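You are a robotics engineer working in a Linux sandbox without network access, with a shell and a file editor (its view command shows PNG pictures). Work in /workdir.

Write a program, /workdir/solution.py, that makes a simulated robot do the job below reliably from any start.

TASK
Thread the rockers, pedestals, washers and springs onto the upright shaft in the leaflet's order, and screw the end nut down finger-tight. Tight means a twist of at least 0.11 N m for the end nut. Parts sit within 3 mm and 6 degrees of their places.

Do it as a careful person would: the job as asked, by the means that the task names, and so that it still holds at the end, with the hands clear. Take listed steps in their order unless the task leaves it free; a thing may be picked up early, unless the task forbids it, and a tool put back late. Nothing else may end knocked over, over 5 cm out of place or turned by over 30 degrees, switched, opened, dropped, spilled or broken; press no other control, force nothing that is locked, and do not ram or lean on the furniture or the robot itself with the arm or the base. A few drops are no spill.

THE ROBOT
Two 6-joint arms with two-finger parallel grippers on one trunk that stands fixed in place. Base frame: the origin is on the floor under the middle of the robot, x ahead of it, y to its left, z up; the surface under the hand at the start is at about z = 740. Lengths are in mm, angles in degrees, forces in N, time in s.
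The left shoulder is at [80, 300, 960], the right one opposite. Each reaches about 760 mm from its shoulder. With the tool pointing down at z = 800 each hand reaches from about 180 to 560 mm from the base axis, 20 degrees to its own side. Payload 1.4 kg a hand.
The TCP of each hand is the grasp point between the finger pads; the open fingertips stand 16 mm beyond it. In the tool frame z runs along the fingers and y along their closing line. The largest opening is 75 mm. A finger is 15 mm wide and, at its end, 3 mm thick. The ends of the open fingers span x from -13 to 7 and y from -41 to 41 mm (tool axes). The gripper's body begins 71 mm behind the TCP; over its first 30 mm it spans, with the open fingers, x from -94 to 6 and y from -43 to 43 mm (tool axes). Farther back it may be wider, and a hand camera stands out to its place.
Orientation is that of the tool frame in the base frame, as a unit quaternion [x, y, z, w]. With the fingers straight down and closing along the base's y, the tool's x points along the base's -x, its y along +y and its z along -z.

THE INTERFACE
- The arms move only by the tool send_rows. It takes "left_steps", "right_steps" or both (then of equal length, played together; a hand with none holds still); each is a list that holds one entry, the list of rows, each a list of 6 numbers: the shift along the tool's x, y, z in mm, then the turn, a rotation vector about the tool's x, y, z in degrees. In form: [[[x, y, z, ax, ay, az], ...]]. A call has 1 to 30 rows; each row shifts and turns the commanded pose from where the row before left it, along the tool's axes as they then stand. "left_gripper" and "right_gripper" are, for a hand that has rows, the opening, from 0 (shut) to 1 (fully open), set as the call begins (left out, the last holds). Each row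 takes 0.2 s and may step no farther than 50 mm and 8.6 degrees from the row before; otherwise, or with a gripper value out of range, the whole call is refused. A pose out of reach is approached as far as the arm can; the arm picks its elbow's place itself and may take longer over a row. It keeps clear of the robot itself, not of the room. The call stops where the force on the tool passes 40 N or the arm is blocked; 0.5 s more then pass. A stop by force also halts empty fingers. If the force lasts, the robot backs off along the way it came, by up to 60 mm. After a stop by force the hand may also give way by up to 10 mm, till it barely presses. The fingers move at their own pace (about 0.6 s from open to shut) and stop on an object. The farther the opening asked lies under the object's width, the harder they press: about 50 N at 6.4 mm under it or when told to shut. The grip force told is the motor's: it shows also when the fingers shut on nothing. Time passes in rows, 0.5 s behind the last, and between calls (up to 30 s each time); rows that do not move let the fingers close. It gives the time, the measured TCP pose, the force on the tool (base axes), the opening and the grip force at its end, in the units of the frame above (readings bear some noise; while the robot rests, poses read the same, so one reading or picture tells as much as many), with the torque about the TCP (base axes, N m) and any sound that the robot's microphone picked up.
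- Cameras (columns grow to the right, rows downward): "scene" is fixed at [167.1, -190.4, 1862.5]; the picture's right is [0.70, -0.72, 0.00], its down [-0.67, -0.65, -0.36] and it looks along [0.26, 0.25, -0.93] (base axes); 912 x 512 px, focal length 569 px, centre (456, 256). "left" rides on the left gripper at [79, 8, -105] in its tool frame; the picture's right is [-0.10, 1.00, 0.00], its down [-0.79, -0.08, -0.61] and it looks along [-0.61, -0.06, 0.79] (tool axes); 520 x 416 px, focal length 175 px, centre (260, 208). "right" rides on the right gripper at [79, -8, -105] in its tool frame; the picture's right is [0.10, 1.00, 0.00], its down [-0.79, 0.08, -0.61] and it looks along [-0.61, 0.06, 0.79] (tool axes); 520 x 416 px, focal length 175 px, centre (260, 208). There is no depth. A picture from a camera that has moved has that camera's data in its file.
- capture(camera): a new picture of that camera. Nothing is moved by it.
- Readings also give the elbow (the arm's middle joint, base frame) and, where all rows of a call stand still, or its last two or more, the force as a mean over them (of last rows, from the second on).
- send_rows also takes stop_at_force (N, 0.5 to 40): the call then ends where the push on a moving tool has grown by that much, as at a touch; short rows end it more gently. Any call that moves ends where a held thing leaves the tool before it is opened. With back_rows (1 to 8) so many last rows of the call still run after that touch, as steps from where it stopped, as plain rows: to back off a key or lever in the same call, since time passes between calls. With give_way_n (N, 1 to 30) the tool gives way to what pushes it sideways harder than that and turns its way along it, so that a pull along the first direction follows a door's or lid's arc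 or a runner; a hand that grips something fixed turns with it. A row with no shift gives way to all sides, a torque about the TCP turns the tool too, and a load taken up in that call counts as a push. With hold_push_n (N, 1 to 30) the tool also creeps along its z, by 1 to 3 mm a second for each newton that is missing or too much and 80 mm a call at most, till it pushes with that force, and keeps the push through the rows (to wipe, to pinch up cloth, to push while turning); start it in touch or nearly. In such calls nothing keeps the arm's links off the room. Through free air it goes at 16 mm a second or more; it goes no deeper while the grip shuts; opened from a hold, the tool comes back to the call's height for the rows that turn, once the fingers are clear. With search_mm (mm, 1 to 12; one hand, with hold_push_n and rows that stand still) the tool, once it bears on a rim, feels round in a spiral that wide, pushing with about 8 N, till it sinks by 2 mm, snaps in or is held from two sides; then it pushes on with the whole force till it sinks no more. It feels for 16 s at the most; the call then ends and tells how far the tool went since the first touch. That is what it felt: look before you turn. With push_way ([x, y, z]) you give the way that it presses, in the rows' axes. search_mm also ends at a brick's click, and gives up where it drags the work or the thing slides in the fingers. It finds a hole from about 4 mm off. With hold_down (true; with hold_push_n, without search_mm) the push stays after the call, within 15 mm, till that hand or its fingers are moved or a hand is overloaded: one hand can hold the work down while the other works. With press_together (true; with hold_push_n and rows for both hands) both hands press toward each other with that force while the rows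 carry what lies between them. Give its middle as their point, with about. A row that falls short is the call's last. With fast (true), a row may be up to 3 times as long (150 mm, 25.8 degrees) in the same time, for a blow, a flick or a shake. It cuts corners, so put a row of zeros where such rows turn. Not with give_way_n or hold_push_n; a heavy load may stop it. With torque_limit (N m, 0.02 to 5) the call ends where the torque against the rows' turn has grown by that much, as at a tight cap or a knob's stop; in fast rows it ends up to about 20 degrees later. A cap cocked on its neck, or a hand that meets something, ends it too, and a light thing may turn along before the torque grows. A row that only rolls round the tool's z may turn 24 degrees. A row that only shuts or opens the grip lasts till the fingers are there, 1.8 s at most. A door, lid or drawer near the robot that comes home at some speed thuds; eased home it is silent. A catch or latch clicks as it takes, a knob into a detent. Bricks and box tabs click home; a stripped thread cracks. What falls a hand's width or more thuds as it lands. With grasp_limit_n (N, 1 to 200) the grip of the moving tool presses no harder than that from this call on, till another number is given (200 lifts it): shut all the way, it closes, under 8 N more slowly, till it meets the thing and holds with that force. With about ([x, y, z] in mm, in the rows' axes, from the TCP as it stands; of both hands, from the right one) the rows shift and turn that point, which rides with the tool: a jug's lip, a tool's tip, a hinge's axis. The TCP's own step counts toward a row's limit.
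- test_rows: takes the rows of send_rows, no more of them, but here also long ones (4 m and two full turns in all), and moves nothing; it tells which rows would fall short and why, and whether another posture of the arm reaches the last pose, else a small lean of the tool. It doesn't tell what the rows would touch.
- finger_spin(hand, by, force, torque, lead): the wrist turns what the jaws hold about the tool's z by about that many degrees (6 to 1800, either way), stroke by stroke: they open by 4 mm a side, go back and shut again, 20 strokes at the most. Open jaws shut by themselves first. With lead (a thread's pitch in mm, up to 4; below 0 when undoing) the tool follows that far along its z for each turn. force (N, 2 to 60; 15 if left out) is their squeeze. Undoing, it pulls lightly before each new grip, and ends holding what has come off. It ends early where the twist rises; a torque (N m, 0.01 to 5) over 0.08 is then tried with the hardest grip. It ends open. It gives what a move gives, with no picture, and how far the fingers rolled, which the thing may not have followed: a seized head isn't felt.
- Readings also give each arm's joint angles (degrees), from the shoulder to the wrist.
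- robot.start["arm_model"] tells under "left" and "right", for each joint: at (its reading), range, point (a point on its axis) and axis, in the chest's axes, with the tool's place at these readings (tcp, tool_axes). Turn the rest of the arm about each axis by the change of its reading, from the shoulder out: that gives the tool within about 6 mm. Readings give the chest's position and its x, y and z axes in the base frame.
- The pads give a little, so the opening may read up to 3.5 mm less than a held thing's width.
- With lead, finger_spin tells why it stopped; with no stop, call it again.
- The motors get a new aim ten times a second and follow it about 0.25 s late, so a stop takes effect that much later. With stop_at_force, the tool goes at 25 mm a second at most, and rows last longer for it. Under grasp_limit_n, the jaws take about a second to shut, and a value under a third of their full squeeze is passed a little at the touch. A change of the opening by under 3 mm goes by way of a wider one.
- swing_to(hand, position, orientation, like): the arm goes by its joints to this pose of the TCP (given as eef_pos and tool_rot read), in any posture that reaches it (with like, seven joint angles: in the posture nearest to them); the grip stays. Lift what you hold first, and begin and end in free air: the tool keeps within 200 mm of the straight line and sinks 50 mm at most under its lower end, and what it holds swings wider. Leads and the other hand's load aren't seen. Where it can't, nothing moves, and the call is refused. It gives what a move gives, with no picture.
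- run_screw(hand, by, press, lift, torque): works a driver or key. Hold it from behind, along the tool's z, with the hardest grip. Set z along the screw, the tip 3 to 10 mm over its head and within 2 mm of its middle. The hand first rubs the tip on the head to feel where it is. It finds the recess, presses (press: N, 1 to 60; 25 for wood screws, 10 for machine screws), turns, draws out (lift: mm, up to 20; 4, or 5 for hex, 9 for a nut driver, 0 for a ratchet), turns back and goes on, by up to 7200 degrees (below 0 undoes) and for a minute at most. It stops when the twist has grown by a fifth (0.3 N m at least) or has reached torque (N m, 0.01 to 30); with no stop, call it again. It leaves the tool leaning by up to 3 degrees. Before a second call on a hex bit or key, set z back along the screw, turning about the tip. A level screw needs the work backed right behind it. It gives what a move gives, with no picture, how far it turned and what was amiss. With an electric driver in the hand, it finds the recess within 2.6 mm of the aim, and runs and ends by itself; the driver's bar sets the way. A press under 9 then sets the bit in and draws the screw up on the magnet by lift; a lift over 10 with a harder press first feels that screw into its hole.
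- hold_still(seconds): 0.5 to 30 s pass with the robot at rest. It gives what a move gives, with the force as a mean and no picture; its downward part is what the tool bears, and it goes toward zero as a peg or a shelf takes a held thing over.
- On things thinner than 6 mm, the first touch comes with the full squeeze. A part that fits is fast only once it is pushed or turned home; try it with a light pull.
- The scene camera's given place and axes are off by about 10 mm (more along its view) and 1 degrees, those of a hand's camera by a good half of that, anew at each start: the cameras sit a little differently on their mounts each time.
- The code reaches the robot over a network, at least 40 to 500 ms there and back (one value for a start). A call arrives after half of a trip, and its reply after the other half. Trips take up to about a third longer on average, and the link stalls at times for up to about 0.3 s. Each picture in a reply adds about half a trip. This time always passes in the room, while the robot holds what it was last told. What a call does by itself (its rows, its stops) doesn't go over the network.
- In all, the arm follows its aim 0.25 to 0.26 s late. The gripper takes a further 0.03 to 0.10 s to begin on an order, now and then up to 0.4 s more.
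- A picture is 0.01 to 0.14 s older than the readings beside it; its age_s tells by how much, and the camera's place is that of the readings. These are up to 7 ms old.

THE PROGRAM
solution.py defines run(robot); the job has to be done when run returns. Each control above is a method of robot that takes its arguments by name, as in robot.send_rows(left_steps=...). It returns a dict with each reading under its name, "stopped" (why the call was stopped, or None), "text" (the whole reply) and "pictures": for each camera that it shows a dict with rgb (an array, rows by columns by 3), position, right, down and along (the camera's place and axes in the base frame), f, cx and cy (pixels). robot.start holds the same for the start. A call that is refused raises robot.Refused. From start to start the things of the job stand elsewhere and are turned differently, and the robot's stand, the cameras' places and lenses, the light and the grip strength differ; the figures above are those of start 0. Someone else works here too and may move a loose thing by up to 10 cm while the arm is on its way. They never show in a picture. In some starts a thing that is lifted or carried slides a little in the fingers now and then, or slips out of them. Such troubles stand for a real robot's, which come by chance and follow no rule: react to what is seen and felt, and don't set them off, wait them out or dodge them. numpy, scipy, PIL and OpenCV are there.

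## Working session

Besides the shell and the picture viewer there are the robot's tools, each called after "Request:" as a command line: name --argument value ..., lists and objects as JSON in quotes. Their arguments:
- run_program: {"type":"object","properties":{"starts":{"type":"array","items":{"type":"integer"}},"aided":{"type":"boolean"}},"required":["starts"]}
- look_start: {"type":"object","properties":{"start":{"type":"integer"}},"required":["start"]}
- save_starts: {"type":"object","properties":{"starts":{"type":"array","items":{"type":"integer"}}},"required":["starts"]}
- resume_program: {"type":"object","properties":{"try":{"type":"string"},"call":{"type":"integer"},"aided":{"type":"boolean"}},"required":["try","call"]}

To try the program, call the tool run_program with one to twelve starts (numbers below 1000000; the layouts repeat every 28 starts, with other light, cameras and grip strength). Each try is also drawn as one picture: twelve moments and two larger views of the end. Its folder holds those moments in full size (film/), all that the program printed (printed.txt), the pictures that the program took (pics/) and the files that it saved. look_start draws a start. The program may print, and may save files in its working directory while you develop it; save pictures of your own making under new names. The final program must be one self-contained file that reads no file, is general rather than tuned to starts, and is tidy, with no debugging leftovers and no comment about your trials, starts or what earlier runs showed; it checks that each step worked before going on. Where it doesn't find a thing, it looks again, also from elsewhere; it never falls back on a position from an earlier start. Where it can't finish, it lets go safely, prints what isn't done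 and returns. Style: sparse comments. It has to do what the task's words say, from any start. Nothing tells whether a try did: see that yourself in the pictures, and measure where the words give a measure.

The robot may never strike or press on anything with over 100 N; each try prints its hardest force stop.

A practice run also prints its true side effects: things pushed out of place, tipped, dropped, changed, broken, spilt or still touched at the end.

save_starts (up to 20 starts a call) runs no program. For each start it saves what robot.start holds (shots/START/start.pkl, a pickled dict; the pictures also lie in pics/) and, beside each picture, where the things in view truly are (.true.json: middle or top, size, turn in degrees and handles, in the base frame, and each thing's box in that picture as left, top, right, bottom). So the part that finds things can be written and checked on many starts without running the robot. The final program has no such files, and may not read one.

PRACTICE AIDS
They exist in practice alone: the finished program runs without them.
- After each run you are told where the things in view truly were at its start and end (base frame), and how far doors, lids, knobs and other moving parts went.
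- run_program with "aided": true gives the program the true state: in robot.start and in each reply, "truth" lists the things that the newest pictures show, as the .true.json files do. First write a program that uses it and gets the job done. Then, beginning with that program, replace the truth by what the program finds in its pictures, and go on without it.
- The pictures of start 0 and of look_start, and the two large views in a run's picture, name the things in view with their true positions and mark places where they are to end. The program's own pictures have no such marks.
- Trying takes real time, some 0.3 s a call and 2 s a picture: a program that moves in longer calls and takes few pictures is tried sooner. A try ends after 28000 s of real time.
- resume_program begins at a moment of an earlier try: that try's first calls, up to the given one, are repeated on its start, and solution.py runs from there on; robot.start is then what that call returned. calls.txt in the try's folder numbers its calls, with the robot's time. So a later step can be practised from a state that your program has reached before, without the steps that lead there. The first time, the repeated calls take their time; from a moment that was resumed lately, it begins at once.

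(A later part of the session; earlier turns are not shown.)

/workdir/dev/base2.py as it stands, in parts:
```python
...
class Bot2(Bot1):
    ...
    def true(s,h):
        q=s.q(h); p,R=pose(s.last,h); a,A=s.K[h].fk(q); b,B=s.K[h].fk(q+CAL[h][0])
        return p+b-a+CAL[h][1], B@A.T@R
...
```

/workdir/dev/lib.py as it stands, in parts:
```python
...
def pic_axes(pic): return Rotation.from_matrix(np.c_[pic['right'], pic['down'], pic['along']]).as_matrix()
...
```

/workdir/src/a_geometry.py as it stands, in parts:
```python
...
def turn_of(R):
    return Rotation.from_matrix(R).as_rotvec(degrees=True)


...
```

```bash
cd /workdir; cat src/a_geometry.py src/b_shapes.py
```

```text
"""Stacks the rocker shaft and screws its end nut down. Lengths in mm, angles in degrees."""
from dataclasses import dataclass, field

import cv2
import numpy as np
from scipy.spatial import ConvexHull
from scipy.spatial.transform import Rotation

TABLE = 740.0
UP = np.array([0.0, 0.0, 1.0])


class Trouble(Exception):
    """A step did not work; the caller may look again and retry."""


# ---------------------------------------------------------------- geometry

def norm(v):
    return np.linalg.norm(v, axis=-1)


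def unit(v):
    return v / np.maximum(norm(v), 1e-9)[..., None]


def wrap(angle, period=360.0):
    return (angle + period / 2) % period - period / 2


def rotation(vector):
    return Rotation.from_rotvec(vector, degrees=True).as_matrix()


def turn_of(R):
    return Rotation.from_matrix(R).as_rotvec(degrees=True)


def about(axis, angle):
    """Rotation matrices about one axis, for any array of angles."""
    a = np.radians(angle)[..., None, None]
    K = np.cross(np.eye(3), axis)
    return np.eye(3) + np.sin(a) * K + (1 - np.cos(a)) * (K @ K)


def angle_about(axis, a, b):
    return np.degrees(np.arctan2(np.cross(a, b) @ axis, (a * b).sum(-1) - (a @ axis) * (b @ axis)))


def apply(R, v):
    return (R @ np.asarray(v, float)[..., None])[..., 0]


def yawed(angle):
    return about(UP, angle)


def yaw_of(R):
    return np.degrees(np.arctan2(R[..., 1, 0], R[..., 0, 0]))


def forward(heading):
    return yawed(heading)[..., 0]


def tool(heading, tilt):
    """Fingers leaning forward from straight down by tilt, with their closing line level."""
    return yawed(heading) @ about([0, -1, 0], tilt) @ np.diag([-1.0, 1.0, -1.0])


def heading_of(R):
    return np.degrees(np.arctan2(-R[..., 0, 1], R[..., 1, 1]))


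def tilt_of(R):
    return np.degrees(np.arctan2(-R[..., 2, 0], -R[..., 2, 2]))


def grid(*axes):
    return [a.ravel().astype(float) for a in np.meshgrid(*axes, indexing="ij")]


def circle(radius, n=32):
    return radius * forward(np.arange(n) * 360 / n)[:, :2]


def box(x0, x1, y0, y1):
    return np.array([[x0, y0], [x1, y0], [x1, y1], [x0, y1]], float)


def level(outline, z):
    return np.c_[outline, np.full(len(outline), float(z))]


def prism(outline, z0, z1):
    return np.vstack([level(outline, z0), level(outline, z1)])


def rod(x, z, radius, y0, y1, n=12):
    return prism(circle(radius, n) + [x, z], y0, y1)[:, [0, 2, 1]]


class Chain:
    """Forward and inverse kinematics of one arm, for arrays of poses."""
    JOINTS = [0, 1, 3, 4, 5, 6]

    def __init__(self, model, chest):
        self.at, self.range, point, axis = (
            np.array(model[key], float)[self.JOINTS] for key in ("at", "range", "point", "axis"))
        self.point, self.axis = point + chest, unit(axis)
        self.tcp = np.array(model["tcp"]) + chest
        self.R = Rotation.from_matrix(np.array(model["tool_axes"]).T).as_matrix()
        self.wrist = self.point[5] + self.axis[5] * ((self.point[4] - self.point[5]) @ self.axis[5])

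    def frames(self, q):
        """TCP, tool axes, and each joint's point and axis."""
        R, t = np.broadcast_to(np.eye(3), q.shape[:-1] + (3, 3)), np.zeros(3)
        points, axes = [], []
        for i in range(6):
            points.append(R @ self.point[i] + t)
            axes.append(R @ self.axis[i])
            R = R @ about(self.axis[i], q[..., i] - self.at[i])
            t = points[-1] - R @ self.point[i]
        return R @ self.tcp + t, R @ self.R, np.stack(points, -2), np.stack(axes, -2)

    def pose(self, q):
        return self.frames(q)[:2]

    def solve(self, p, R):
        """Joint angles, elbow up; a pose out of reach gives a straight elbow."""
        P, A, n = self.point, self.axis, self.axis[1]
        R = R @ self.R.T
        wrist = p + R @ (self.wrist - self.tcp) - P[0]
        d1 = angle_about(A[0], self.wrist - P[0], wrist)
        back = about(A[0], -d1)
        R, wrist = back @ R, apply(back, wrist) + P[0]
        along = R @ A[5]
        d5 = (np.degrees(np.arcsin(np.clip(along @ n, -1, 1)) - np.arcsin(A[5] @ n))
              * np.sign(np.cross(A[4], A[5]) @ n))
        bent = about(A[4], d5)
        pitch = angle_about(n, bent @ A[5], along)
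        pitched = about(n, pitch)
        d6 = angle_about(A[5], A[4], apply(np.swapaxes(pitched @ bent, -1, -2), R @ A[4]))
        goal = wrist - pitched @ (self.wrist - P[3]) - P[1]
        upper, fore = P[2] - P[1], P[3] - P[2]
        cosine = (norm(goal) ** 2 - upper @ upper - fore @ fore) / (2 * norm(upper) * norm(fore))
        d3 = np.degrees(np.arccos(np.clip(cosine, -1, 1))) - angle_about(n, upper, fore)
        d2 = angle_about(n, upper + about(n, d3) @ fore, goal)
        return self.at + np.stack(np.broadcast_arrays(d1, d2, d3, wrap(pitch - d2 - d3), d5, d6), -1)

    def margin(self, q):
        """Degrees to the nearest joint limit or to a nearly straight elbow."""
        low = self.range[:, 0] + [0, 0, 22, 0, 4, 0]
        high = self.range[:, 1] - [0, 0, 10, 0, 4, 0]
        return np.minimum(q - low, high - q).min(-1)


# ---------------------------------------------------------------- shapes

ANY, STEEL, GREEN, WARM, COPPER, BRASS = range(1, 7)


class Shape:
    """Convex pieces, each of one material, with flat marks on them and creases to follow."""

    def __init__(self, pieces, marks=(), creases=(), period=360, faint=()):
        self.materials = [material for material, _ in pieces]
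        self.pieces = [np.asarray(points, float) for _, points in pieces]
        self.marks, self.period, self.faint = marks, period, faint
        self.points = np.vstack(self.pieces)
        self.middle = (self.points.min(0) + self.points.max(0)) / 2
        self.radius = norm(self.points - self.middle).max()
        self.height = self.points[:, 2].max()
        planes = [np.unique(ConvexHull(p).equations.round(5), axis=0) for p in self.pieces]
        self.planes = np.vstack(planes)
        self.first = np.cumsum([0] + [len(p) for p in planes[:-1]])
        self.starts = np.vstack([np.zeros((0, 3)), *creases])
        self.ends = np.vstack([np.zeros((0, 3))] + [np.roll(c, -1, 0) for c in creases])

    def hides(self, eye, points, grow=0.0):
        """Which points lie behind or inside the shape, all in its own frame."""
        rays = points - eye
        normal, offset = self.planes[:, :3], self.planes[:, 3] - grow
        slope = rays @ normal.T
        slope[np.abs(slope) < 1e-9] = 1e-9
        along = -(normal @ eye + offset) / slope
        enter = np.maximum.reduceat(np.where(slope < 0, along, -np.inf), self.first, 1)
        leave = np.minimum.reduceat(np.where(slope > 0, along, np.inf), self.first, 1)
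        return ((enter < leave) & (enter < 1 - 0.4 / norm(rays)[:, None]) & (leave > 0)).any(1)

    def edges(self, view, R, t, gap=2.0):
        """Points on the visible outlines and creases, with their normals in the picture."""
        starts, ends = [self.starts], [self.ends]
        for k, piece in enumerate(self.pieces):
            pixels, depth = view.project(piece @ R.T + t)
            if k not in self.faint and depth.min() > 15:
                hull = cv2.convexHull(pixels.astype(np.float32), returnPoints=False).ravel()
                starts.append(piece[hull])
                ends.append(piece[np.roll(hull, -1)])
        a, b = np.vstack(starts), np.vstack(ends)
        (ua, za), (ub, zb) = view.project(a @ R.T + t), view.project(b @ R.T + t)
        size = np.where(np.minimum(za, zb) > 15, np.minimum(norm(ub - ua), 600), 0)
        steps = np.arange(gap / 2, size.sum(), gap)
        i = np.minimum(np.searchsorted(np.cumsum(size), steps), len(size) - 1)
        points = b[i] - ((np.cumsum(size)[i] - steps) / size[i])[:, None] * (b - a)[i]
        normals = unit((ub - ua)[i])[:, ::-1] * [1, -1]
        seen = ~self.hides(R.T @ (view.eye - t), points, -0.15)
        return points[seen], normals[seen]

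    def paint(self, view, R, t, corner, size):
        """The materials as the view would show them, in a window of the picture."""
        image = np.zeros((size[1], size[0]), np.uint8)
        eye = R.T @ (view.eye - t)
        layers = [(norm(p.mean(0) - eye), m, p) for m, p in zip(self.materials, self.pieces)]
        layers.sort(key=lambda layer: (layer[1] == ANY, -layer[0]))
        layers += [(0, m, p) for m, p, side in self.marks if side * (eye[2] - p[0, 2]) > 0]
        for _, material, points in layers:
            pixels, depth = view.project(points @ R.T + t)
            if depth.min() > 5:
                pixels = np.clip(pixels - corner - 0.5, -2000, 2000)
                pixels += 0.4 * unit(pixels.mean(0) - pixels)
                hull = cv2.convexHull((pixels * 16).astype(np.int32))
                cv2.fillConvexPoly(image, hull, material, shift=4)
        return image


def faces(outline, height):
    return [level(outline, 0), level(outline, height)]


def bore(material, radius, height):
    return [(material, face, side) for face, side in zip(faces(circle(radius), height), (-1, 1))]


def make_rocker():
    pieces = [prism(circle(15), 0, 18),
              prism([[12, 8], [43, 3], [47, -1], [38, -4], [12, -8.5]], 3, 15),
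              prism([[37.5, -4], [47, -1], [46.5, -7.5], [42, -9.3], [38.5, -8.3]], 3, 15),
              prism([[-12, 7.5], [-25, 6], [-25, -6], [-12, -7.5]], 3.5, 14.5),
              rod(-28, 9, 6, -6, 7), rod(-28, 9, 6.6, 7, 12, 6), rod(-28, 9, 3.6, -14.5, 19)]
    return Shape([(STEEL, p) for p in pieces], bore(ANY, 12.5, 18) + bore(WARM, 9.5, 18),
                 faces(circle(15), 18) + faces(circle(11), 18))


def make_pedestal(nipple):
    arch = circle(16)[:17]
    pieces = [(STEEL, prism(np.vstack([arch, [[-16, -20], [16, -20]]]), 0, 22)),
              (STEEL, prism(box(-27, 27, -31, -20), 0, 22))]
    if nipple:
        pieces += [(BRASS, rod(0, 11, 7.8, 16, 25, 6)), (BRASS, rod(0, 11, 4.3, 25, 36))]
    foot = [[-16, -20], [-27, -20], [-27, -31], [27, -31], [27, -20], [16, -20]]
    return Shape(pieces, bore(ANY, 10.8, 22), faces(np.vstack([arch, foot]), 22) + faces(circle(10.8), 22))


def make_fixture():
    corner = [[47, 57], [-47, 57], [-47, -57], [47, -57]]
    plate = np.vstack([circle(8, 16)[np.arange(4 * k, 4 * k + 5) % 16] + corner[k] for k in range(4)])
    shaft = np.vstack([prism(circle(9.5), 36, 270), level(circle(7.5), 272)])
    pieces = [(STEEL, prism(plate, 0, 10)), (STEEL, prism(circle(23), 10, 22)), (STEEL, prism(circle(19), 22, 33)),
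              (STEEL, prism(circle(15.5), 33, 36)), (ANY, shaft), (ANY, prism(circle(5.9), 272, 288))]
    return Shape(pieces, creases=[level(plate, 10)], period=180, faint=(2, 3))


def make_rack():
    board = box(-22, 22, -126, 126)
    pegs = [prism(circle(12.25) + peg[:2], 6.5, 16) for peg in PEGS]
    return Shape([(WARM, p) for p in [prism(board, 0, 6.5)] + pegs], creases=[level(board, 6.5)],
                 period=180, faint=range(1, 6))


def make_hand(width):
    """The fingers and the body behind them, in the tool's frame."""
    finger = np.array([[5, 0, 14], [-5, 0, 14], [8, 0, 7], [-10, 0, 7], [5, 3, 14], [-5, 3, 14], [8, 5, 6],
                       [-59, 0, -65], [13, 0, -65], [13, 29, -65], [-59, 29, -65]]) + [0, width / 2, 0]
    body = prism(box(-94, 12, -50, 50), -130, -64)
    return Shape([(STEEL, finger), (STEEL, finger * [1, -1, 1]), (STEEL, body)], faint=(2,))


PEGS = np.array([[0, 52 * k, 16] for k in range(-2, 3)], float)
HEX = circle(11, 6)
SHAPES = {
    "rocker": make_rocker(),
    "pedestal": make_pedestal(False),
    "oil pedestal": make_pedestal(True),
    "spring": Shape([(GREEN, prism(circle(13), 0, 24))], bore(ANY, 9, 24), period=0),
    "washer": Shape([(COPPER, prism(circle(16), 0, 2))], bore(ANY, 10.5, 2), faces(circle(10), 2), period=0),
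    "nut": Shape([(BRASS, prism(circle(13), 0, 2)), (BRASS, prism(HEX, 2, 15))], bore(ANY, 5.5, 15),
                 [level(HEX, 15)] + faces(circle(5.6), 15), period=60),
    "fixture": make_fixture(),
    "rack": make_rack(),
}
COLLAR, SHOULDER, TIP = TABLE + 36, TABLE + 272, TABLE + 288
```

```bash
cd /workdir; cat src/c_view.py dev/lib.py /tmp/d.py
```

```text
# ---------------------------------------------------------------- pictures

def ramp(value, low, high):
    return np.clip((value - low) / (high - low), 0, 1)


def blur(image, sigma):
    return cv2.GaussianBlur(image, (0, 0), sigma)


@dataclass(eq=False)
class Sighting:
    """A shape's pose in one view, with the picture's edges that bear it out."""
    view: "View"
    name: str
    R: np.ndarray
    t: np.ndarray
    points: np.ndarray = None
    normals: np.ndarray = None
    pixels: np.ndarray = None
    weights: np.ndarray = None
    support: float = 0.0

    @property
    def shape(self):
        return SHAPES[self.name]


class View:
    """One picture and the camera's pose."""

    def __init__(self, picture, eye, R):
        self.eye, self.R = eye, R
        self.f, self.centre = picture["f"], np.array([picture["cx"], picture["cy"]])
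        self.rgb = np.asarray(picture["rgb"], np.uint8)
        self.size = np.array(self.rgb.shape[1::-1])
        self.blind = np.zeros(self.rgb.shape[:2], bool)
        red, green, blue = cv2.split(blur(self.rgb.astype(np.float32), 0.6))
        self.contrast = np.dstack([(red + green + blue) / 3, 2 * blur(red - blue, 0.6),
                                   3 * blur(green - (red + blue) / 2, 0.6)])

    def project(self, points):
        d = (points - self.eye) @ self.R
        return self.centre + self.f * d[..., :2] / np.maximum(d[..., 2:], 1e-3), d[..., 2]

    def on_plane(self, pixels, z):
        rays = np.concatenate([(pixels - self.centre) / self.f, np.ones_like(pixels[..., :1])], -1) @ self.R.T
        return self.eye + rays * ((z - self.eye[2]) / np.minimum(rays[..., 2], -1e-3))[..., None]

    def sample(self, image, pixels):
        at = np.clip(pixels - 0.5, -5, 2000).astype(np.float32)
        return cv2.remap(image, at[..., 0], at[..., 1], cv2.INTER_LINEAR, borderMode=cv2.BORDER_REPLICATE)

    def shows(self, points):
        pixels, depth = self.project(points)
        inside = ((pixels > 3) & (pixels < self.size - 3)).all(-1) & (depth > 20)
        index = np.where(inside[..., None], pixels, 0).astype(int)
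        return inside & ~self.blind[index[..., 1], index[..., 0]]

    def mask(self, shape, R, t, margin):
        cover = shape.paint(self, R, t, np.zeros(2), self.size)
        return cv2.dilate(cover, np.ones((2 * margin + 1,) * 2, np.uint8)) > 0

    def read_colours(self):
        """Rates each pixel for each material, by its colour against the table's."""
        red, green, blue = cv2.split(np.log(blur(self.rgb.astype(np.float32), 0.7) + 8))
        tint = np.dstack([red - blue, green - (red + blue) / 2])
        spots = self.on_plane(np.dstack(np.meshgrid(*map(np.arange, self.size))) + 0.5, TABLE)
        near = (np.abs(spots[..., :2] - [500, 0]) < [260, 520]).all(-1) & ~self.blind
        candidates = tint[near if near.sum() > 500 else ~self.blind]
        warmer = candidates[candidates[:, 0] > np.percentile(candidates[:, 0], 85) - 0.17]
        tint -= np.median(warmer, 0)
        plain = ((np.abs(tint) < [0.13, 0.05]).all(-1) & ~self.blind).astype(np.float32)
        small = cv2.resize(np.dstack([tint[..., 0] * plain, plain]), None, fx=0.25, fy=0.25,
                           interpolation=cv2.INTER_AREA)
        drift = cv2.resize(blur(small, 5), tuple(self.size))
        a, b = tint[..., 0] - drift[..., 0] / (drift[..., 1] + 0.05), tint[..., 1]
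        yellow = ramp(b / np.maximum(a, 0.05), 0.25, 0.32)
        rates = {STEEL: ramp(-a, 0.07, 0.17) * ramp(b, 0.15, 0.08),
                 GREEN: ramp(b - 0.5 * np.maximum(a, 0), 0.03, 0.13),
                 WARM: ramp(a, 0.06, 0.16),
                 COPPER: ramp(a, 0.25, 0.4) * (1 - yellow),
                 BRASS: ramp(a, 0.1, 0.25) * yellow}
        self.table = (1 - np.max(list(rates.values()), 0)) * ~self.blind
        self.rates = {material: (2 * rate - 1) * ~self.blind for material, rate in rates.items()}

    def window(self, shape, R, t, pad):
        pixels, depth = self.project(shape.points @ R.T + t)
        low = np.clip(pixels.min(0) - pad, 0, self.size).astype(int)
        high = np.clip(pixels.max(0) + pad + 1, 0, self.size).astype(int)
        if depth.min() < 10 or (high - low).min() <= 2 * pad:
            return None
        return low, high - low, np.s_[low[1]:high[1], low[0]:high[0]]

    def judge(self, shape, R, t):
        """Agreement of colours: as a sum, as a mean, the table's share around, and the share in sight."""
        window = self.window(shape, R, t, 5)
        if window is None:
            return 0.0, -1.0, 0.0, 0.0
        corner, size, cut = window
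        image, seen = shape.paint(self, R, t, corner, size), ~self.blind[cut]
        total = sum(self.rates[m][cut][image == m].sum() for m in self.rates)
        near, far = (cv2.dilate(image, np.ones((n, n), np.uint8)) > 0 for n in (5, 9))
        around = self.table[cut][far & ~near].sum() / max((far & ~near & seen).sum(), 1)
        body = np.vstack([p for m, p in zip(shape.materials, shape.pieces) if m != ANY])
        return total, total / max(((image > ANY) & seen).sum(), 1), around, self.shows(body @ R.T + t).mean()

    def slide(self, shape, R, t, reach):
        """Best agreement of colours as the shape slides over the picture, and the shift in pixels."""
        window = self.window(shape, R, t, 1)
        if window is None:
            return -np.inf, np.zeros(2)
        corner, size, _ = window
        image = shape.paint(self, R, t, corner, size)
        low, high = np.maximum(corner - reach, 0), np.minimum(corner + size + reach, self.size)
        score = sum(cv2.matchTemplate(self.rates[m][low[1]:high[1], low[0]:high[0]],
                                      (image == m).astype(np.float32), cv2.TM_CCORR)
                    for m in self.rates if m in shape.materials or any(m == mark[0] for mark in shape.marks))
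        _, best, _, at = cv2.minMaxLoc(score)
        return best, low + at - corner

    def brightness(self, points):
        return np.log(np.median(self.sample(self.contrast, self.project(points)[0][None])[0, :, 0]) + 8)

    def gradient(self, points, normals):
        """How far a point's image moves along its normal as the point moves."""
        pixels, depth = self.project(points)
        return (np.c_[self.f * normals, -((pixels - self.centre) * normals).sum(1)] / depth[:, None]) @ self.R.T

    def match(self, pixels, normals, reach):
        """Distance to the likeliest edge along each normal, and how distinct that edge is."""
        span = np.ceil(reach + 2)
        steps = np.arange(-span, span + 0.01, 0.5)
        profile = self.sample(self.contrast, pixels[:, None] + steps[:, None] * normals[:, None])
        slope = norm(profile[:, 3:-1] - profile[:, 1:-3]) / (profile[..., :1].mean(1) + 14)
        before, peak, after = slope[:, :-2], slope[:, 1:-1], slope[:, 2:]
        at = steps[3:-3] + np.clip(0.25 * (after - before) / np.maximum(2 * peak - before - after, 1e-6), -0.3, 0.3)
        distinct = np.where((peak >= before) & (peak > after), peak ** 2 / (peak ** 2 + 0.06 ** 2), 0)
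        best = np.arange(len(pixels)), (distinct * np.sqrt(peak) * np.exp(-1.5 * (at / reach) ** 2)).argmax(1)
        return at[best], distinct[best]

    def track(self, name, R, t, spread, reaches=(3, 2.5, 2, 1.5, 1.5), screens=(), axes=np.eye(3)):
        """Moves a shape onto the picture's edges. spread: leeway in mm and degrees along the given axes."""
        shape, seen = SHAPES[name], Sighting(self, name, R, t)
        basis = np.kron(np.eye(2), axes) * spread
        move = np.zeros(6)
        for reach in reaches:
            points, normals = shape.edges(self, seen.R, seen.t)
            placed = points @ seen.R.T + seen.t
            free = self.shows(placed)
            for screen, Rs, ts in screens:
                free &= ~screen.hides(Rs.T @ (self.eye - ts), (placed - ts) @ Rs, 1.0)
            if free.sum() < 10:
                return Sighting(self, name, R, t)
            points, normals, placed = points[free], normals[free], placed[free]
            pixels = self.project(placed)[0]
            offset, distinct = self.match(pixels, normals, reach)
            J = self.gradient(placed, normals)
            J = np.c_[J, np.radians(np.cross(placed - seen.t, J))] @ basis
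            step, trust = np.zeros(6), 4 * min(1, 30 / len(points))
            for _ in range(4):
                weights = trust * distinct / (1 + ((offset - J @ step) / (0.35 * reach)) ** 2)
                step = np.linalg.solve((J.T * weights) @ J + np.eye(6), (J.T * weights) @ offset - move)
            move += step
            seen = Sighting(self, name, rotation((basis @ move)[3:]) @ R, t + (basis @ move)[:3], points, normals,
                            pixels + offset[:, None] * normals, weights,
                            (distinct * (np.abs(offset - J @ step) < 1)).mean())
        return seen

    def seeds(self, materials, scale):
        """Places on the table where a patch of these materials of about this size stands out."""
        cell = max(3, scale / 4)
        x, y = np.meshgrid(np.arange(180, 860, cell), np.arange(-680, 680, cell))
        spots = np.dstack([x, y, np.full(x.shape, TABLE + 10)])
        sharp = self.shows(spots) & (norm(spots - self.eye) < min(2.6 * (self.eye[2] - TABLE), 300 + 22 * scale))
        rate = np.max([self.rates[m] for m in materials], 0)
        patch = np.maximum(self.sample(rate, self.project(spots)[0]), 0) * sharp
        peak = blur(patch, scale / cell) - blur(patch, 2.2 * scale / cell)
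        found = (peak == cv2.dilate(peak, np.ones((7, 7), np.uint8))) & (peak > 0.13)
        table = blur(self.sample(self.table, self.project(spots)[0]) * sharp, 3 * scale / cell)
        return spots[found & (table > 0.15)]

    def place(self, name, rest, spot, reach):
        """The best match of a shape, resting one way, near a spot on the table."""
        shape = SHAPES[name]
        period = shape.period if rest[2, 2] ** 2 > 0.9 else 360
        z = TABLE - (shape.points @ rest[2]).min()
        shift = int(reach * self.f / self.project(spot)[1]) + 2

        def attempt(yaw):
            R = yawed(yaw) @ rest
            t = np.r_[(spot - R @ shape.middle)[:2], z]
            score, moved = self.slide(shape, R, t, shift)
            return score, yaw, R, self.on_plane(self.project(t + 8 * UP)[0] + moved, z + 8) - 8 * UP

        step = min(20, 1000 / shape.radius)
        best = max((attempt(yaw) for yaw in np.arange(0, max(period, 1), step)), key=lambda a: a[0])
        for part in (2, 4) if period else ():
            best = max([best] + [attempt(best[1] + way * step / part) for way in (-1, 1)], key=lambda a: a[0])
        return best[0], best[2], best[3]

    def detect(self, wanted):
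        """Everything in the picture that matches one of the wanted (shape, way of resting) pairs."""
        found, taken, seeds = [], np.zeros_like(self.blind), {}
        for name, rest in wanted:
            if SEEDS[name] not in seeds:
                seeds[SEEDS[name]] = self.seeds(*SEEDS[name])
            for spot in seeds[SEEDS[name]]:
                score, R, t = self.place(name, rest, spot, 0.55 * min(SHAPES[name].radius, 130))
                if score > 8:
                    _, mean, around, share = self.judge(SHAPES[name], R, t)
                    if mean > 0.35 and around > 0.55 and share > 0.65:
                        found.append((score, name, R, t))
        sightings = []
        for _, name, R, t in sorted(found, key=lambda f: -f[0]):
            cover = self.mask(SHAPES[name], R, t, 0)
            if taken[cover].mean() < 0.35:
                seen = self.track(name, R, t, [4, 4, 1, 1, 1, 8])
                if seen.support > 0.3:
                    taken |= cover
                    sightings.append(seen)
        return sightings


SEEDS = {"fixture": ((STEEL,), 36), "rack": ((WARM,), 22), "rocker": ((STEEL, COPPER), 12),
         "pedestal": ((STEEL, COPPER), 12), "spring": ((GREEN,), 9), "washer": ((COPPER,), 11), "nut": ((BRASS,), 8)}
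import glob, pickle, json, time, sys, os
for _f in sorted(glob.glob('/workdir/src/*.py')): exec(compile(open(_f).read(), _f, 'exec'))
np.set_printoptions(precision=1, suppress=True, linewidth=200)
CENTRE = {'inlet rocker': [6, 2, 9], 'exhaust rocker': [6, 2, 9], 'plain pedestal': [0, -7.5, 11], 'oil-feed pedestal': [0, 2.5, 11], 'spacer spring': [0, 0, 12], 'thrust washer': [0, 0, 1]}
TNAME = {'inlet rocker': 'rocker', 'exhaust rocker': 'rocker', 'plain pedestal': 'pedestal', 'oil-feed pedestal': 'oil pedestal', 'spacer spring': 'spring', 'thrust washer': 'washer'}
def truth_pose(t):
    R = yawed(t['yaw']); return R, np.array(t['centre']) - R @ CENTRE[t['name']]
def pic_axes(pic): return Rotation.from_matrix(np.c_[pic['right'], pic['down'], pic['along']]).as_matrix()
def overlay(view, objs, k=1, box=None, gamma=0.8, blind=True):
    im = (255*(view.rgb[:, :, ::-1]/255.)**gamma).astype(np.uint8)
    if blind: im[view.blind, 0] = im[view.blind, 0]*.7+76
    x0, y0, x1, y1 = box or (0, 0, im.shape[1], im.shape[0])
    M = np.float32([[k, 0, -x0*k + (k-1)/2], [0, k, -y0*k + (k-1)/2]])
    im = cv2.warpAffine(im, M, (int((x1-x0)*k), int((y1-y0)*k)), flags=cv2.INTER_CUBIC)
    for sh, R, t in objs:
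        P, n = sh.edges(view, R, t, 1.5)
        if not len(P): continue
        uv, z = view.project(P @ R.T + t)
        for u in uv[(np.abs(uv) < 2000).all(1)]:
            cv2.circle(im, (int(((u[0]-x0)*k-.5)*8), int(((u[1]-y0)*k-.5)*8)), 6 if k > 1.5 else 2, (255, 255, 0), -1, cv2.LINE_AA, 3)
    return im
def label(im, s): im = np.ascontiguousarray(im); cv2.putText(im, s, (3, 13), 0, .45, (0, 0, 0), 3); cv2.putText(im, s, (3, 13), 0, .45, (0, 255, 255), 1); return im
def sheet(ims, n=None, path='/tmp/a.png'):
    h = max(i.shape[0] for i in ims); w = max(i.shape[1] for i in ims); n = n or max(1, 1600//w)
    ims = [np.pad(i, ((0, h-i.shape[0]), (0, w-i.shape[1]), (0, 0))) for i in ims]
    while len(ims) % n: ims.append(ims[0]*0)
    cv2.imwrite(path, np.vstack([np.hstack(ims[k:k+n]) for k in range(0, len(ims), n)]))
exec(open('/workdir/dev/lib.py').read())
ims=[]; W=[(n,np.eye(3)) for n in SEEDS]
for s in eval(sys.argv[1]):
    st=pickle.load(open(f'/workdir/shots/{s}/start.pkl','rb'))
    h='right' if s%2==0 else 'left'; pic=st['pictures'][h]; t0=time.time()
    v=View(pic,np.array(pic['position']),pic_axes(pic))
    v.blind=v.mask(make_hand(75),Rotation.from_quat(st[h+'_tool_rot']).as_matrix(),np.array(st[h+'_eef_pos']),6)
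    v.read_colours(); t1=time.time(); S=v.detect(W)
    print(s,'%.2f %.2f'%(t1-t0,time.time()-t1),[(x.name[:3],*np.round(v.judge(x.shape,x.R,x.t)[1:3],2).tolist(),round(float(x.support),2)) for x in S])
    ims.append(label(overlay(v,[(x.shape,x.R,x.t) for x in S],1,(0,0,520,260)),str(s)))
sheet(ims)
```

```bash
cd /workdir; cat dev/base0.py dev/kin.py dev/base1.py dev/base2.py; cat dev/cal1.py dev/geo.py; python3 -c "
import pickle
st=pickle.load(open('shots/0/start.pkl','rb'))
print(st.keys()); print(st['arm_model']); print(st['text'][:1500])
"
```

```text
import numpy as np, cv2, pickle, json, time
from scipy.spatial.transform import Rotation as Rot

def Rz(a): return Rot.from_euler('z', a, degrees=True).as_matrix()
def Ry(a): return Rot.from_euler('y', a, degrees=True).as_matrix()
def Rx(a): return Rot.from_euler('x', a, degrees=True).as_matrix()
DOWN = np.diag([-1., 1., -1.])
def pose(r, h): return np.array(r[h+'_eef_pos']), Rot.from_quat(r[h+'_tool_rot']).as_matrix()
def rows_between(p0, R0, p1, R1, step=30, turn=7):
    rv = Rot.from_matrix(R0.T @ R1).as_rotvec(degrees=True)
    n = max(1, int(np.ceil(max(np.linalg.norm(p1-p0)/step, np.linalg.norm(rv)/turn))))
    rows = []; R = R0
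    for i in range(n):
        rows.append([float(v) for v in list(R.T @ (p1-p0)/n) + list(rv/n)])
        R = R @ Rot.from_rotvec(rv/n, degrees=True).as_matrix()
    return rows
class Bot:
    def __init__(s, robot):
        s.r = robot; s.last = robot.start; s.log = []
    def go(s, h, p, R, grip=None, **kw):
        p0, R0 = pose(s.last, h)
        rows = rows_between(p0, R0, np.array(p, float), R)
        for i in range(0, len(rows), 30):
            a = {h+'_steps': [rows[i:i+30]]}
            if grip is not None: a[h+'_gripper'] = grip
            s.last = s.r.send_rows(**a, **kw)
        p2, R2 = pose(s.last, h)
        print('go', h, np.round(p), 'err', np.round(p2-p, 1), np.round(Rot.from_matrix(R2 @ R.T).as_rotvec(degrees=True), 1), s.last['stopped'], list(s.last['pictures']), s.last[h+'_joint angles'])
        return s.last
    def cap(s, c):
        r = s.r.capture(camera=c); s.log.append(r); return r
    def save(s): pickle.dump(s.log, open('log.pkl', 'wb'))
import numpy as np
from scipy.spatial.transform import Rotation as Rot
from scipy.optimize import least_squares
def axrot(a, deg):
    t=np.radians(deg); K=np.array([[0,-a[2],a[1]],[a[2],0,-a[0]],[-a[1],a[0],0]])
    return np.eye(3)+np.sin(t)*K+(1-np.cos(t))*K@K
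class Kin:
    def __init__(s, start, h):
        m = start['arm_model'][h]
        s.idx=[0,1,3,4,5,6]
        s.at=np.array(m['at'])[s.idx]; s.rng=np.array(m['range'])[s.idx]
        c=np.array(start['chest position'])
        s.pt=np.array(m['point'])[s.idx]+c; s.ax=np.array(m['axis'])[s.idx]; s.ax/=np.linalg.norm(s.ax,axis=1)[:,None]
        s.tcp=np.array(m['tcp'])+c; u,_,v=np.linalg.svd(np.array(m['tool_axes']).T); s.R=u@v
    def fk(s,q,full=False):
        R=np.eye(3); t=np.zeros(3); P=[];A=[]
        for i in range(6):
            P.append(R@s.pt[i]+t); A.append(R@s.ax[i])
            Q=axrot(s.ax[i],q[i]-s.at[i]); t=R@(s.pt[i]-Q@s.pt[i])+t; R=R@Q
        if full: return R@s.tcp+t, R@s.R, np.array(P), np.array(A)
        return R@s.tcp+t, R@s.R
    def ik(s,p,R,q0=None):
        q=np.array(s.at if q0 is None else q0,float)
        for it in range(60):
            pp,RR,P,A=s.fk(q,True)
            e=np.r_[p-pp, 200*Rot.from_matrix(R@RR.T).as_rotvec()]
            if np.abs(e).max()<0.02: return q,True
            J=np.vstack([np.cross(A,pp-P).T,200*A.T])
            dq=np.degrees(np.linalg.solve(J.T@J+25*np.eye(6),J.T@e))
            q=q+dq*min(1,20/np.abs(dq).max())
            q[2]=max(q[2],0.0)
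        return q,False
    def margin(s,q): return np.minimum(q-s.rng[:,0],s.rng[:,1]-q)
def tool(az, tilt, roll=0): return Rz(az) @ Ry(-tilt) @ DOWN @ Rz(roll)
class Bot1:
    def __init__(s, robot):
        s.r = robot; s.last = robot.start; s.log = []
        s.cmd = {h: pose(robot.start, h) for h in ('left', 'right')}
        s.K = {h: Kin(robot.start, h) for h in ('left', 'right')}
    def go(s, h, p, R, grip=None, step=35, say=False, **kw):
        p = np.array(p, float)
        rows = rows_between(*s.cmd[h], p, R, step=step)
        for i in range(0, len(rows), 30):
            a = {h+'_steps': [rows[i:i+30]]}
            if grip is not None: a[h+'_gripper'] = grip
            s.last = s.r.send_rows(**a, **kw)
            if s.last['stopped']: break
        s.cmd[h] = (p, R)
        p2, R2 = pose(s.last, h)
        if s.last['stopped'] or 'commanded' in s.last['text']:
            s.cmd[h] = (p2, R2); print('RESET', [l for l in s.last['text'].split('\n') if not l.startswith(('left','right','chest','clock'))], s.last['stopped'])
        if say: print('go', h, np.round(p), 'err', np.round(p2-p, 1), np.round(Rot.from_matrix(R2 @ R.T).as_rotvec(degrees=True), 1), s.last['stopped'], s.last[h+'_contact_force'], s.last[h+'_gripper_width'])
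        return s.last
    def cap(s, c, tag=''):
        r = s.r.capture(camera=c)
        s.log.append(dict(cam=c, tag=tag, pic=r['pictures'][c], truth=r.get('truth'), read={k: v for k, v in s.last.items() if k not in ('pictures', 'truth')}))
        return r['pictures'][c]
    def save(s): pickle.dump(dict(start=s.r.start, log=s.log), open('log.pkl', 'wb'))
np.set_printoptions(precision=1,suppress=True,linewidth=200)
CAL=dict(left=([-0.31,-0.09,-0.39,0.41,-0.97,0.04],[-0.63,1.78,-2.71]),right=([0.67,-0.28,0.4,-2.93,1.24,-0.17],[-10.81,-1.32,1.76]))
CENTRE = {'inlet rocker': [6, 2, 9], 'exhaust rocker': [6, 2, 9], 'plain pedestal': [0, -7.5, 11], 'oil-feed pedestal': [0, 2.5, 11], 'spacer spring': [0, 0, 12], 'thrust washer': [0, 0, 1], 'end nut': [0, 0, 7]}
def bore(t): return np.array(t['centre'])-Rz(t['yaw'])@(np.array(CENTRE[t['name']])*[1,1,0])
class Bot2(Bot1):
    def q(s,h): return np.array(s.last[h+'_joint angles'])[s.K[h].idx]
    def true(s,h):
        q=s.q(h); p,R=pose(s.last,h); a,A=s.K[h].fk(q); b,B=s.K[h].fk(q+CAL[h][0])
        return p+b-a+CAL[h][1], B@A.T@R
    def toread(s,h,p,R):
        q,ok=s.K[h].ik(np.array(p)-CAL[h][1],R,s.q(h))
        if not ok or s.K[h].margin(q).min()<1: print('IK?',h,p,ok,q)
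        return s.K[h].fk(q-CAL[h][0])
    def to(s,h,p,R,fine=0,keep=False,**kw):
        pr,Rr=s.toread(h,p,R)
        if not keep: s.bias=np.zeros(3)
        s.go(h,pr+s.bias,Rr,**kw)
        for i in range(fine):
            e=pr-pose(s.last,h)[0]
            if np.linalg.norm(e)<0.8: break
            s.bias=s.bias+e*0.8; s.go(h,pr+s.bias,Rr)
    def still(s,h,n=2,grip=None,**k):
        if grip is not None: k[h+'_gripper']=grip
        s.last=s.r.send_rows(**{h+'_steps':[[[0]*6]*n]},**k); return s.last
    def say(s,h,tag=''):
        p,R=s.true(h); r=s.last
        extra=[l for l in r['text'].split('\n') if not l.startswith(('left','right','chest','clock'))]
        print(tag,h,p,'lag',s.cmd[h][0]-pose(r,h)[0],'tilt %.1f'%np.degrees(np.arccos(-R[2,2])),'F',r[h+'_contact_force'],'T',r[h+'_wrist_torque'],'w',r[h+'_gripper_width'],r[h+'_gripper_force'],r['stopped'] or '',extra or '')
    def near(s,cam,name,p,tag=''):
        s.cap(cam,tag); T=[t for t in s.log[-1]['truth'] if t['name']==name]
        if not T: print('not listed',name); return None
        t=min(T,key=lambda t:np.linalg.norm(np.array(t['centre'])-p)); return t
    def path(s,h,poses,grip=None,bias=0,step=25,turn=7,**kw):
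        rows=[]; cur=s.cmd[h]
        for p,R in poses:
            pr,Rr=s.toread(h,p,R); rows+=rows_between(*cur,pr+bias,Rr,step,turn); cur=(pr+bias,Rr)
        if grip is not None: kw[h+'_gripper']=grip
        s.last=s.r.send_rows(**{h+'_steps':[rows]},**kw); s.cmd[h]=cur
        if 'commanded' in s.last['text']: s.cmd[h]=pose(s.last,h)
from dbg import *; from kin import *; import pickle
np.set_printoptions(precision=1,suppress=True,linewidth=200)
CAL=dict(left=([-0.31,-0.09,-0.39,0.41,-0.97,0.04],[-0.63,1.78,-2.71],[2.25,-4.32,-3.81,-0.36,0.14,0.17]),right=([0.67,-0.28,0.4,-2.93,1.24,-0.17],[-10.81,-1.32,1.76],[0.23,1.06,-1.43,0.3,0.13,-0.01]))
def calview(D,i):
    e=D['log'][i]; h=e['cam']; K=Kin(D['start'],h); off,base,m=map(np.array,CAL[h])
    q=np.array(e['read'][h+'_joint angles'])[K.idx]; a,A=K.fk(q); b,B=K.fk(q+off); v=View(e['pic']); hand_blind(v)
    v.C=b+base+B@(A.T@(v.C-a)+m[:3]); v.R=B@rotv(np.radians(m[3:]))@A.T@v.R
    return v
import numpy as np, json, cv2
def loadpic(path):
    c=json.load(open(path+'.json')); c={k:(np.array(v) if isinstance(v,list) else v) for k,v in c.items()}
    c['rgb']=cv2.imread(path+'.png')[:,:,::-1].copy(); return c
def ray(c,u,v):
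    d=c['right']*(u-c['cx'])/c['f']+c['down']*(v-c['cy'])/c['f']+c['along']; return d/np.linalg.norm(d)
def onz(c,u,v,z):
    d=ray(c,u,v); return c['position']+d*(z-c['position'][2])/d[2]
def proj(c,P):
    d=np.asarray(P,float)-c['position']; z=d@c['along']
    return np.stack([c['cx']+c['f']*(d@c['right'])/z, c['cy']+c['f']*(d@c['down'])/z],-1)
def tri(rays):
    A=np.zeros((3,3));b=np.zeros(3)
    for o,d in rays:
        M=np.eye(3)-np.outer(d,d);A+=M;b+=M@o
    return np.linalg.solve(A,b)
def ortho(c,org,ex,ey,w,h,s):
    """picture resampled on the plane through org; s px per mm; ey points up in the result"""
    u,v=np.meshgrid((np.arange(int(w*s))+.5)/s-w/2,h/2-(np.arange(int(h*s))+.5)/s)
    P=np.asarray(org)+u[...,None]*np.asarray(ex)+v[...,None]*np.asarray(ey)
    m=(proj(c,P)-0.5).astype(np.float32)
    return cv2.remap(c['rgb'],m[...,0],m[...,1],cv2.INTER_CUBIC)
def grid(im,w,h,s,step=10):
    im=np.ascontiguousarray(im); o=im.copy()
    for x in range(-int(w/2)//step*step,int(w/2)+1,step):
        cv2.line(o,(int((x+w/2)*s),0),(int((x+w/2)*s),im.shape[0]),(0,255,255) if x else (255,0,0),1)
    for y in range(-int(h/2)//step*step,int(h/2)+1,step):
        cv2.line(o,(0,int((h/2-y)*s)),(im.shape[1],int((h/2-y)*s)),(0,255,255) if y else (255,0,0),1)
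    return cv2.addWeighted(im,.65,o,.35,0)
dict_keys(['stopped', 'text', 'clock', 'left_eef_pos', 'left_tool_rot', 'left_contact_force', 'left_wrist_torque', 'left_gripper_width', 'left_gripper_force', 'left_joint angles', 'left_elbow', 'right_eef_pos', 'right_tool_rot', 'right_contact_force', 'right_wrist_torque', 'right_gripper_width', 'right_gripper_force', 'right_joint angles', 'right_elbow', 'chest position', 'chest axes', 'pictures', 'arm_model'])
{'left': {'at': [0.21, 27.22, 0.0, 92.05, 61.1, 90.19, -0.21], 'range': [[-148.0, 173.0], [-88.0, 118.0], [0.0, 0.0], [2.0, 175.0], [-88.0, 88.0], [2.0, 178.0], [-118.0, 118.0]], 'point': [[60.0, 300.0, -40.9], [80.0, 299.9, 0.0], [80.0, 299.9, 0.0], [200.8, 299.5, 234.8], [443.8, 298.6, 167.3], [482.8, 298.5, 93.0], [443.1, 298.7, 58.0]], 'axis': [[0.0, 0.0, -1.0], [0.0037, 1.0, 0.0], [0.0, 0.0, 0.0], [0.0037, 1.0, 0.0], [0.0037, 1.0, 0.0], [1.0, -0.0037, -0.0065], [0.0065, -0.0033, 1.0]], 'slides': [False, False, False, False, False, False, False], 'tcp': [398.3, 299.5, -72.7], 'tool_axes': [[-1.0, 0.0074, 0.0065], [0.0074, 1.0, 0.0033], [-0.0065, 0.0033, -1.0]]}, 'right': {'at': [0.19, 27.25, 0.0, 93.18, 59.7, 89.74, -0.2], 'range': [[-148.0, 173.0], [-88.0, 118.0], [0.0, 0.0], [2.0, 175.0], [-88.0, 88.0], [2.0, 178.0], [-118.0, 118.0]], 'point': [[60.0, -300.0, -40.9], [80.0, -299.9, 0.0], [80.0, -299.9, 0.0], [200.9, -299.5, 234.7], [442.5, -298.7, 162.3], [481.9, -298.6, 88.3], [442.3, -298.5, 53.0]], 'axis': [[0.0, 0.0, 1.0], [-0.0034, 1.0, 0.0], [0.0, 0.0, 0.0], [-0.0034, 1.0, 0.0], [-0.0034, 1.0, 0.0], [-1.0, -0.0034, 0.0022], [-0.0022, 0.0045, -1.0]], 'slides': [False, False, False, False, False, False, False], 'tcp': [398.0, -298.3, -77.9], 'tool_axes': [[-1.0, -0.0069, 0.0022], [-0.0069, 1.0, 0.0046], [-0.0022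, 0.0045, -1.0]]}}
clock: 0.0
left_eef_pos: [398.2, 299.5, 887.4]
left_tool_rot: [0.004, 1.0, 0.002, -0.003]
left_contact_force: [0.2, 0.6, -0.4]
left_wrist_torque: [0.02, -0.01, -0.03]
left_gripper_width: 74.8
left_gripper_force: 0.1
left_joint angles: [0.2, 27.2, 0.0, 92.0, 61.1, 90.2, -0.2]
left_elbow: [201.7, 300.6, 1192.9]
right_eef_pos: [397.9, -298.4, 882.2]
right_tool_rot: [-0.004, 1.0, 0.003, -0.001]
right_contact_force: [-0.2, -0.1, 0.8]
right_wrist_torque: [-0.02, 0.01, 0.01]
right_gripper_width: 75.0
right_gripper_force: 0.0
right_joint angles: [0.2, 27.3, 0.0, 93.2, 59.7, 89.7, -0.2]
right_elbow: [201.4, -299.7, 1196.4]
chest position: [-0.1, -0.0, 959.9]
chest axes: [[1.0, 0.0, 0.0], [0.0, 1.0, 0.0], [0.0, 0.0, 1.0]]
```

View /workdir/start0/pics/000_scene.png

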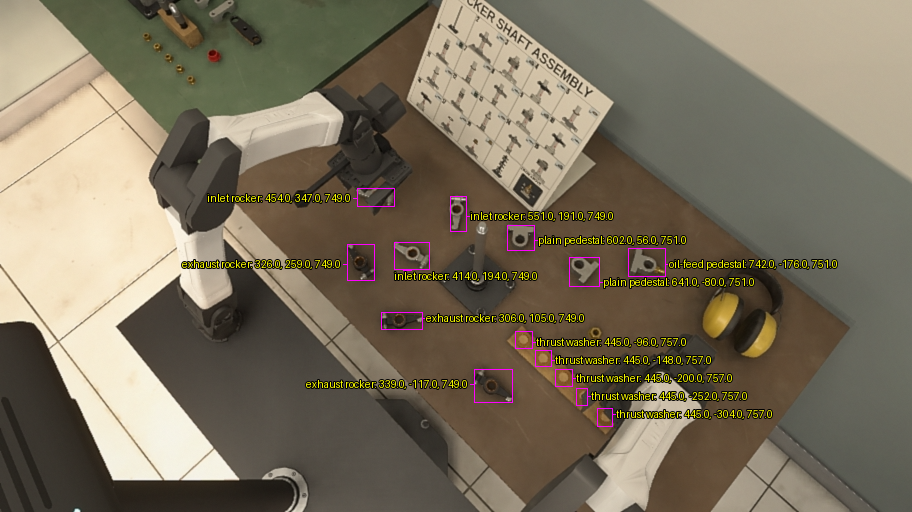

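```bash
cd /workdir; ls runs/012_start2 runs/012_start2/pics | head -20; ls runs/008_start1/pics | head -8; head -5 runs/008_start1/calls.txt | cut -c1-200; cat > /tmp/c.py <<'E'
exec(open('/workdir/dev/lib.py').read())
np.set_printoptions(precision=3)
P=[]
for s in range(28):
    st=pickle.load(open(f'/workdir/shots/{s}/start.pkl','rb'))
    if s%5==0:
        pic=st['pictures']['left']; R=Rotation.from_quat(st['left_tool_rot']).as_matrix()
        print(s,st['chest position'],st['chest axes'][0],pic['position'],R.T@(np.array(pic['position'])-st['left_eef_pos']),pic['f'],pic['cx'],pic['along'],turn_of(R.T@pic_axes(pic)),st['left_eef_pos'])
    T=json.load(open(glob.glob(f'/workdir/shots/{s}/pics/*scene*.true.json')[0]))
    P+=[t['centre'][:2] for t in T]
P=np.array(P); print(P.min(0),P.max(0)); print(np.histogram2d(P[:,0],P[:,1],[np.arange(200,801,100),np.arange(-600,601,100)])[0].astype(int))
D=pickle.load(open('/workdir/runs/008_start1/log.pkl','rb'))
for e in D['log'][:6]:
    h=e['cam'];R=Rotation.from_quat(e['read'][h+'_tool_rot']).as_matrix();pic=e['pic']
    print(h,pic['position'],R.T@(np.array(pic['position'])-e['read'][h+'_eef_pos']),turn_of(R.T@pic_axes(pic)),e['read'][h+'_tool_rot'])
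E
python3 /tmp/c.py
```

```text
runs/012_start2:
calls.txt
film
film.png
out.pkl
pics
printed.txt
solution.py

runs/012_start2/pics:
000_left.json
000_left.png
000_right.json
000_right.png
000_scene.json
000_scene.png
000_left.json
000_left.png
000_right.json
000_right.png
000_scene.json
000_scene.png
061_left.json
061_left.png
1 1.6 s send_rows
2 2.7 s send_rows
3 3.5 s send_rows
4 4.3 s send_rows
5 5.2 s send_rows
0 [-0.1, -0.0, 959.9] [1.0, 0.0, 0.0] [320.1 306.6 992.3] [  78.784    6.891 -104.401] 175.3 260.0 [ 0.604 -0.06  -0.795] [-28.425 -31.308  91.705] [398.2, 299.5, 887.4]Traceback (most recent call last):
  File "/tmp/c.py", line 10, in <module>
    P+=[t['centre'][:2] for t in T]
        ~^^^^^^^^^^
TypeError: string indices must be integers, not 'str'
```

```bash
cd /workdir; head -c 400 shots/0/pics/*scene*.true.json; echo; sed -i "s/    P+=\[t\['centre'\]\[:2\] for t in T\]/    T=T if isinstance(T,list) else [v for v in T.values() if isinstance(v,list)][0]; P+=[t['centre'][:2] for t in T]/" /tmp/c.py; python3 /tmp/c.py
```

```text
{"time_s": 0.0, "things": [{"name": "inlet rocker", "centre": [414.0, 194.0, 749.0], "size": [82.0, 34.0, 18.0], "yaw": 107.0, "tilt": 0, "foot_top_z": [740.0, 758.0], "box": [394, 242, 429, 269]}, {"name": "plain pedestal", "centre": [641.0, -80.0, 751.0], "size": [54.0, 47.0, 22.0], "yaw": 3.0, "tilt": 0, "foot_top_z": [740.0, 762.0], "box": [569, 257, 599, 286]}, {"name": "exhaust rocker", "cen
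0 [-0.1, -0.0, 959.9] [1.0, 0.0, 0.0] [320.1 306.6 992.3] [  78.784    6.891 -104.401] 175.3 260.0 [ 0.604 -0.06  -0.795] [-28.425 -31.308  91.705] [398.2, 299.5, 887.4]
5 [-0.0, 0.0, 960.2] [1.0, 0.0, 0.0] [319.9 306.7 985.9] [  79.318    7.487 -104.553] 175.3 260.0 [ 0.615 -0.06  -0.786] [-28.344 -31.301  91.707] [400.2, 299.2, 882.1]
10 [0.1, -0.1, 960.0] [1.0, 0.0, 0.0] [321.  308.4 985.7] [  78.666    7.326 -104.591] 175.3 260.0 [ 0.616 -0.056 -0.786] [-28.376 -31.445  91.671] [400.5, 301.7, 881.7]
15 [-0.2, -0.1, 959.9] [1.0, 0.0, 0.0] [319.3 306.7 987.5] [  78.485    7.646 -104.537] 175.3 260.0 [ 0.607 -0.07  -0.792] [-28.521 -31.461  91.897] [397.3, 297.8, 882.7]
20 [-0.1, 0.0, 959.9] [1.0, 0.0, 0.0] [318.9 306.7 988. ] [  78.466    7.403 -104.435] 175.3 260.0 [ 0.605 -0.067 -0.793] [-28.481 -31.289  91.873] [396.9, 298.2, 883.3]
25 [0.1, -0.1, 959.9] [1.0, 0.0, 0.0] [315.9 308.8 993. ] [  79.53     8.546 -104.512] 175.3 260.0 [ 0.59  -0.069 -0.805] [-28.381 -31.419  91.775] [392.9, 299.2, 886.7]
[ 268. -503.] [773. 521.]
[[ 0  0  0  1  3  2  3  2  0  0  0  0]
 [ 0  0  8  3 11 10 15 17 18  7  5  1]
 [ 1  7 30 38 45 27 11 12 16  7  9  0]
 [ 0  5  8  8 11  8  6  8 12  5  3  0]
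 [ 0  2  5  9  8 13  6  9  1  1  2  0]
 [ 0  0  1  2  4  0  0  2  0  0  0  0]]
left [331.  494.7 794.1] [  79.259    8.249 -104.455] [-28.47  -31.391  91.779] [0.576, 0.712, -0.246, 0.318]
left [330.4 493.9 769. ] [  79.305    8.521 -104.073] [-28.434 -31.495  91.753] [0.574, 0.713, -0.248, 0.317]
left [328.1 492.8 822.1] [  79.286    8.44  -103.792] [-28.456 -31.476  91.778] [0.573, 0.714, -0.251, 0.315]
left [ 449.6  135.6 1068. ] [  79.208    8.196 -104.005] [-28.493 -31.438  91.743] [0.572, 0.72, -0.241, 0.311]
left [ 445.9  135.3 1066.1] [  79.454    8.309 -104.013] [-28.551 -31.468  91.774] [0.571, 0.722, -0.242, 0.304]
left [ 448.9  135.3 1068. ] [  79.128    7.927 -104.272] [-28.519 -31.385  91.814] [0.571, 0.722, -0.242, 0.308]
```

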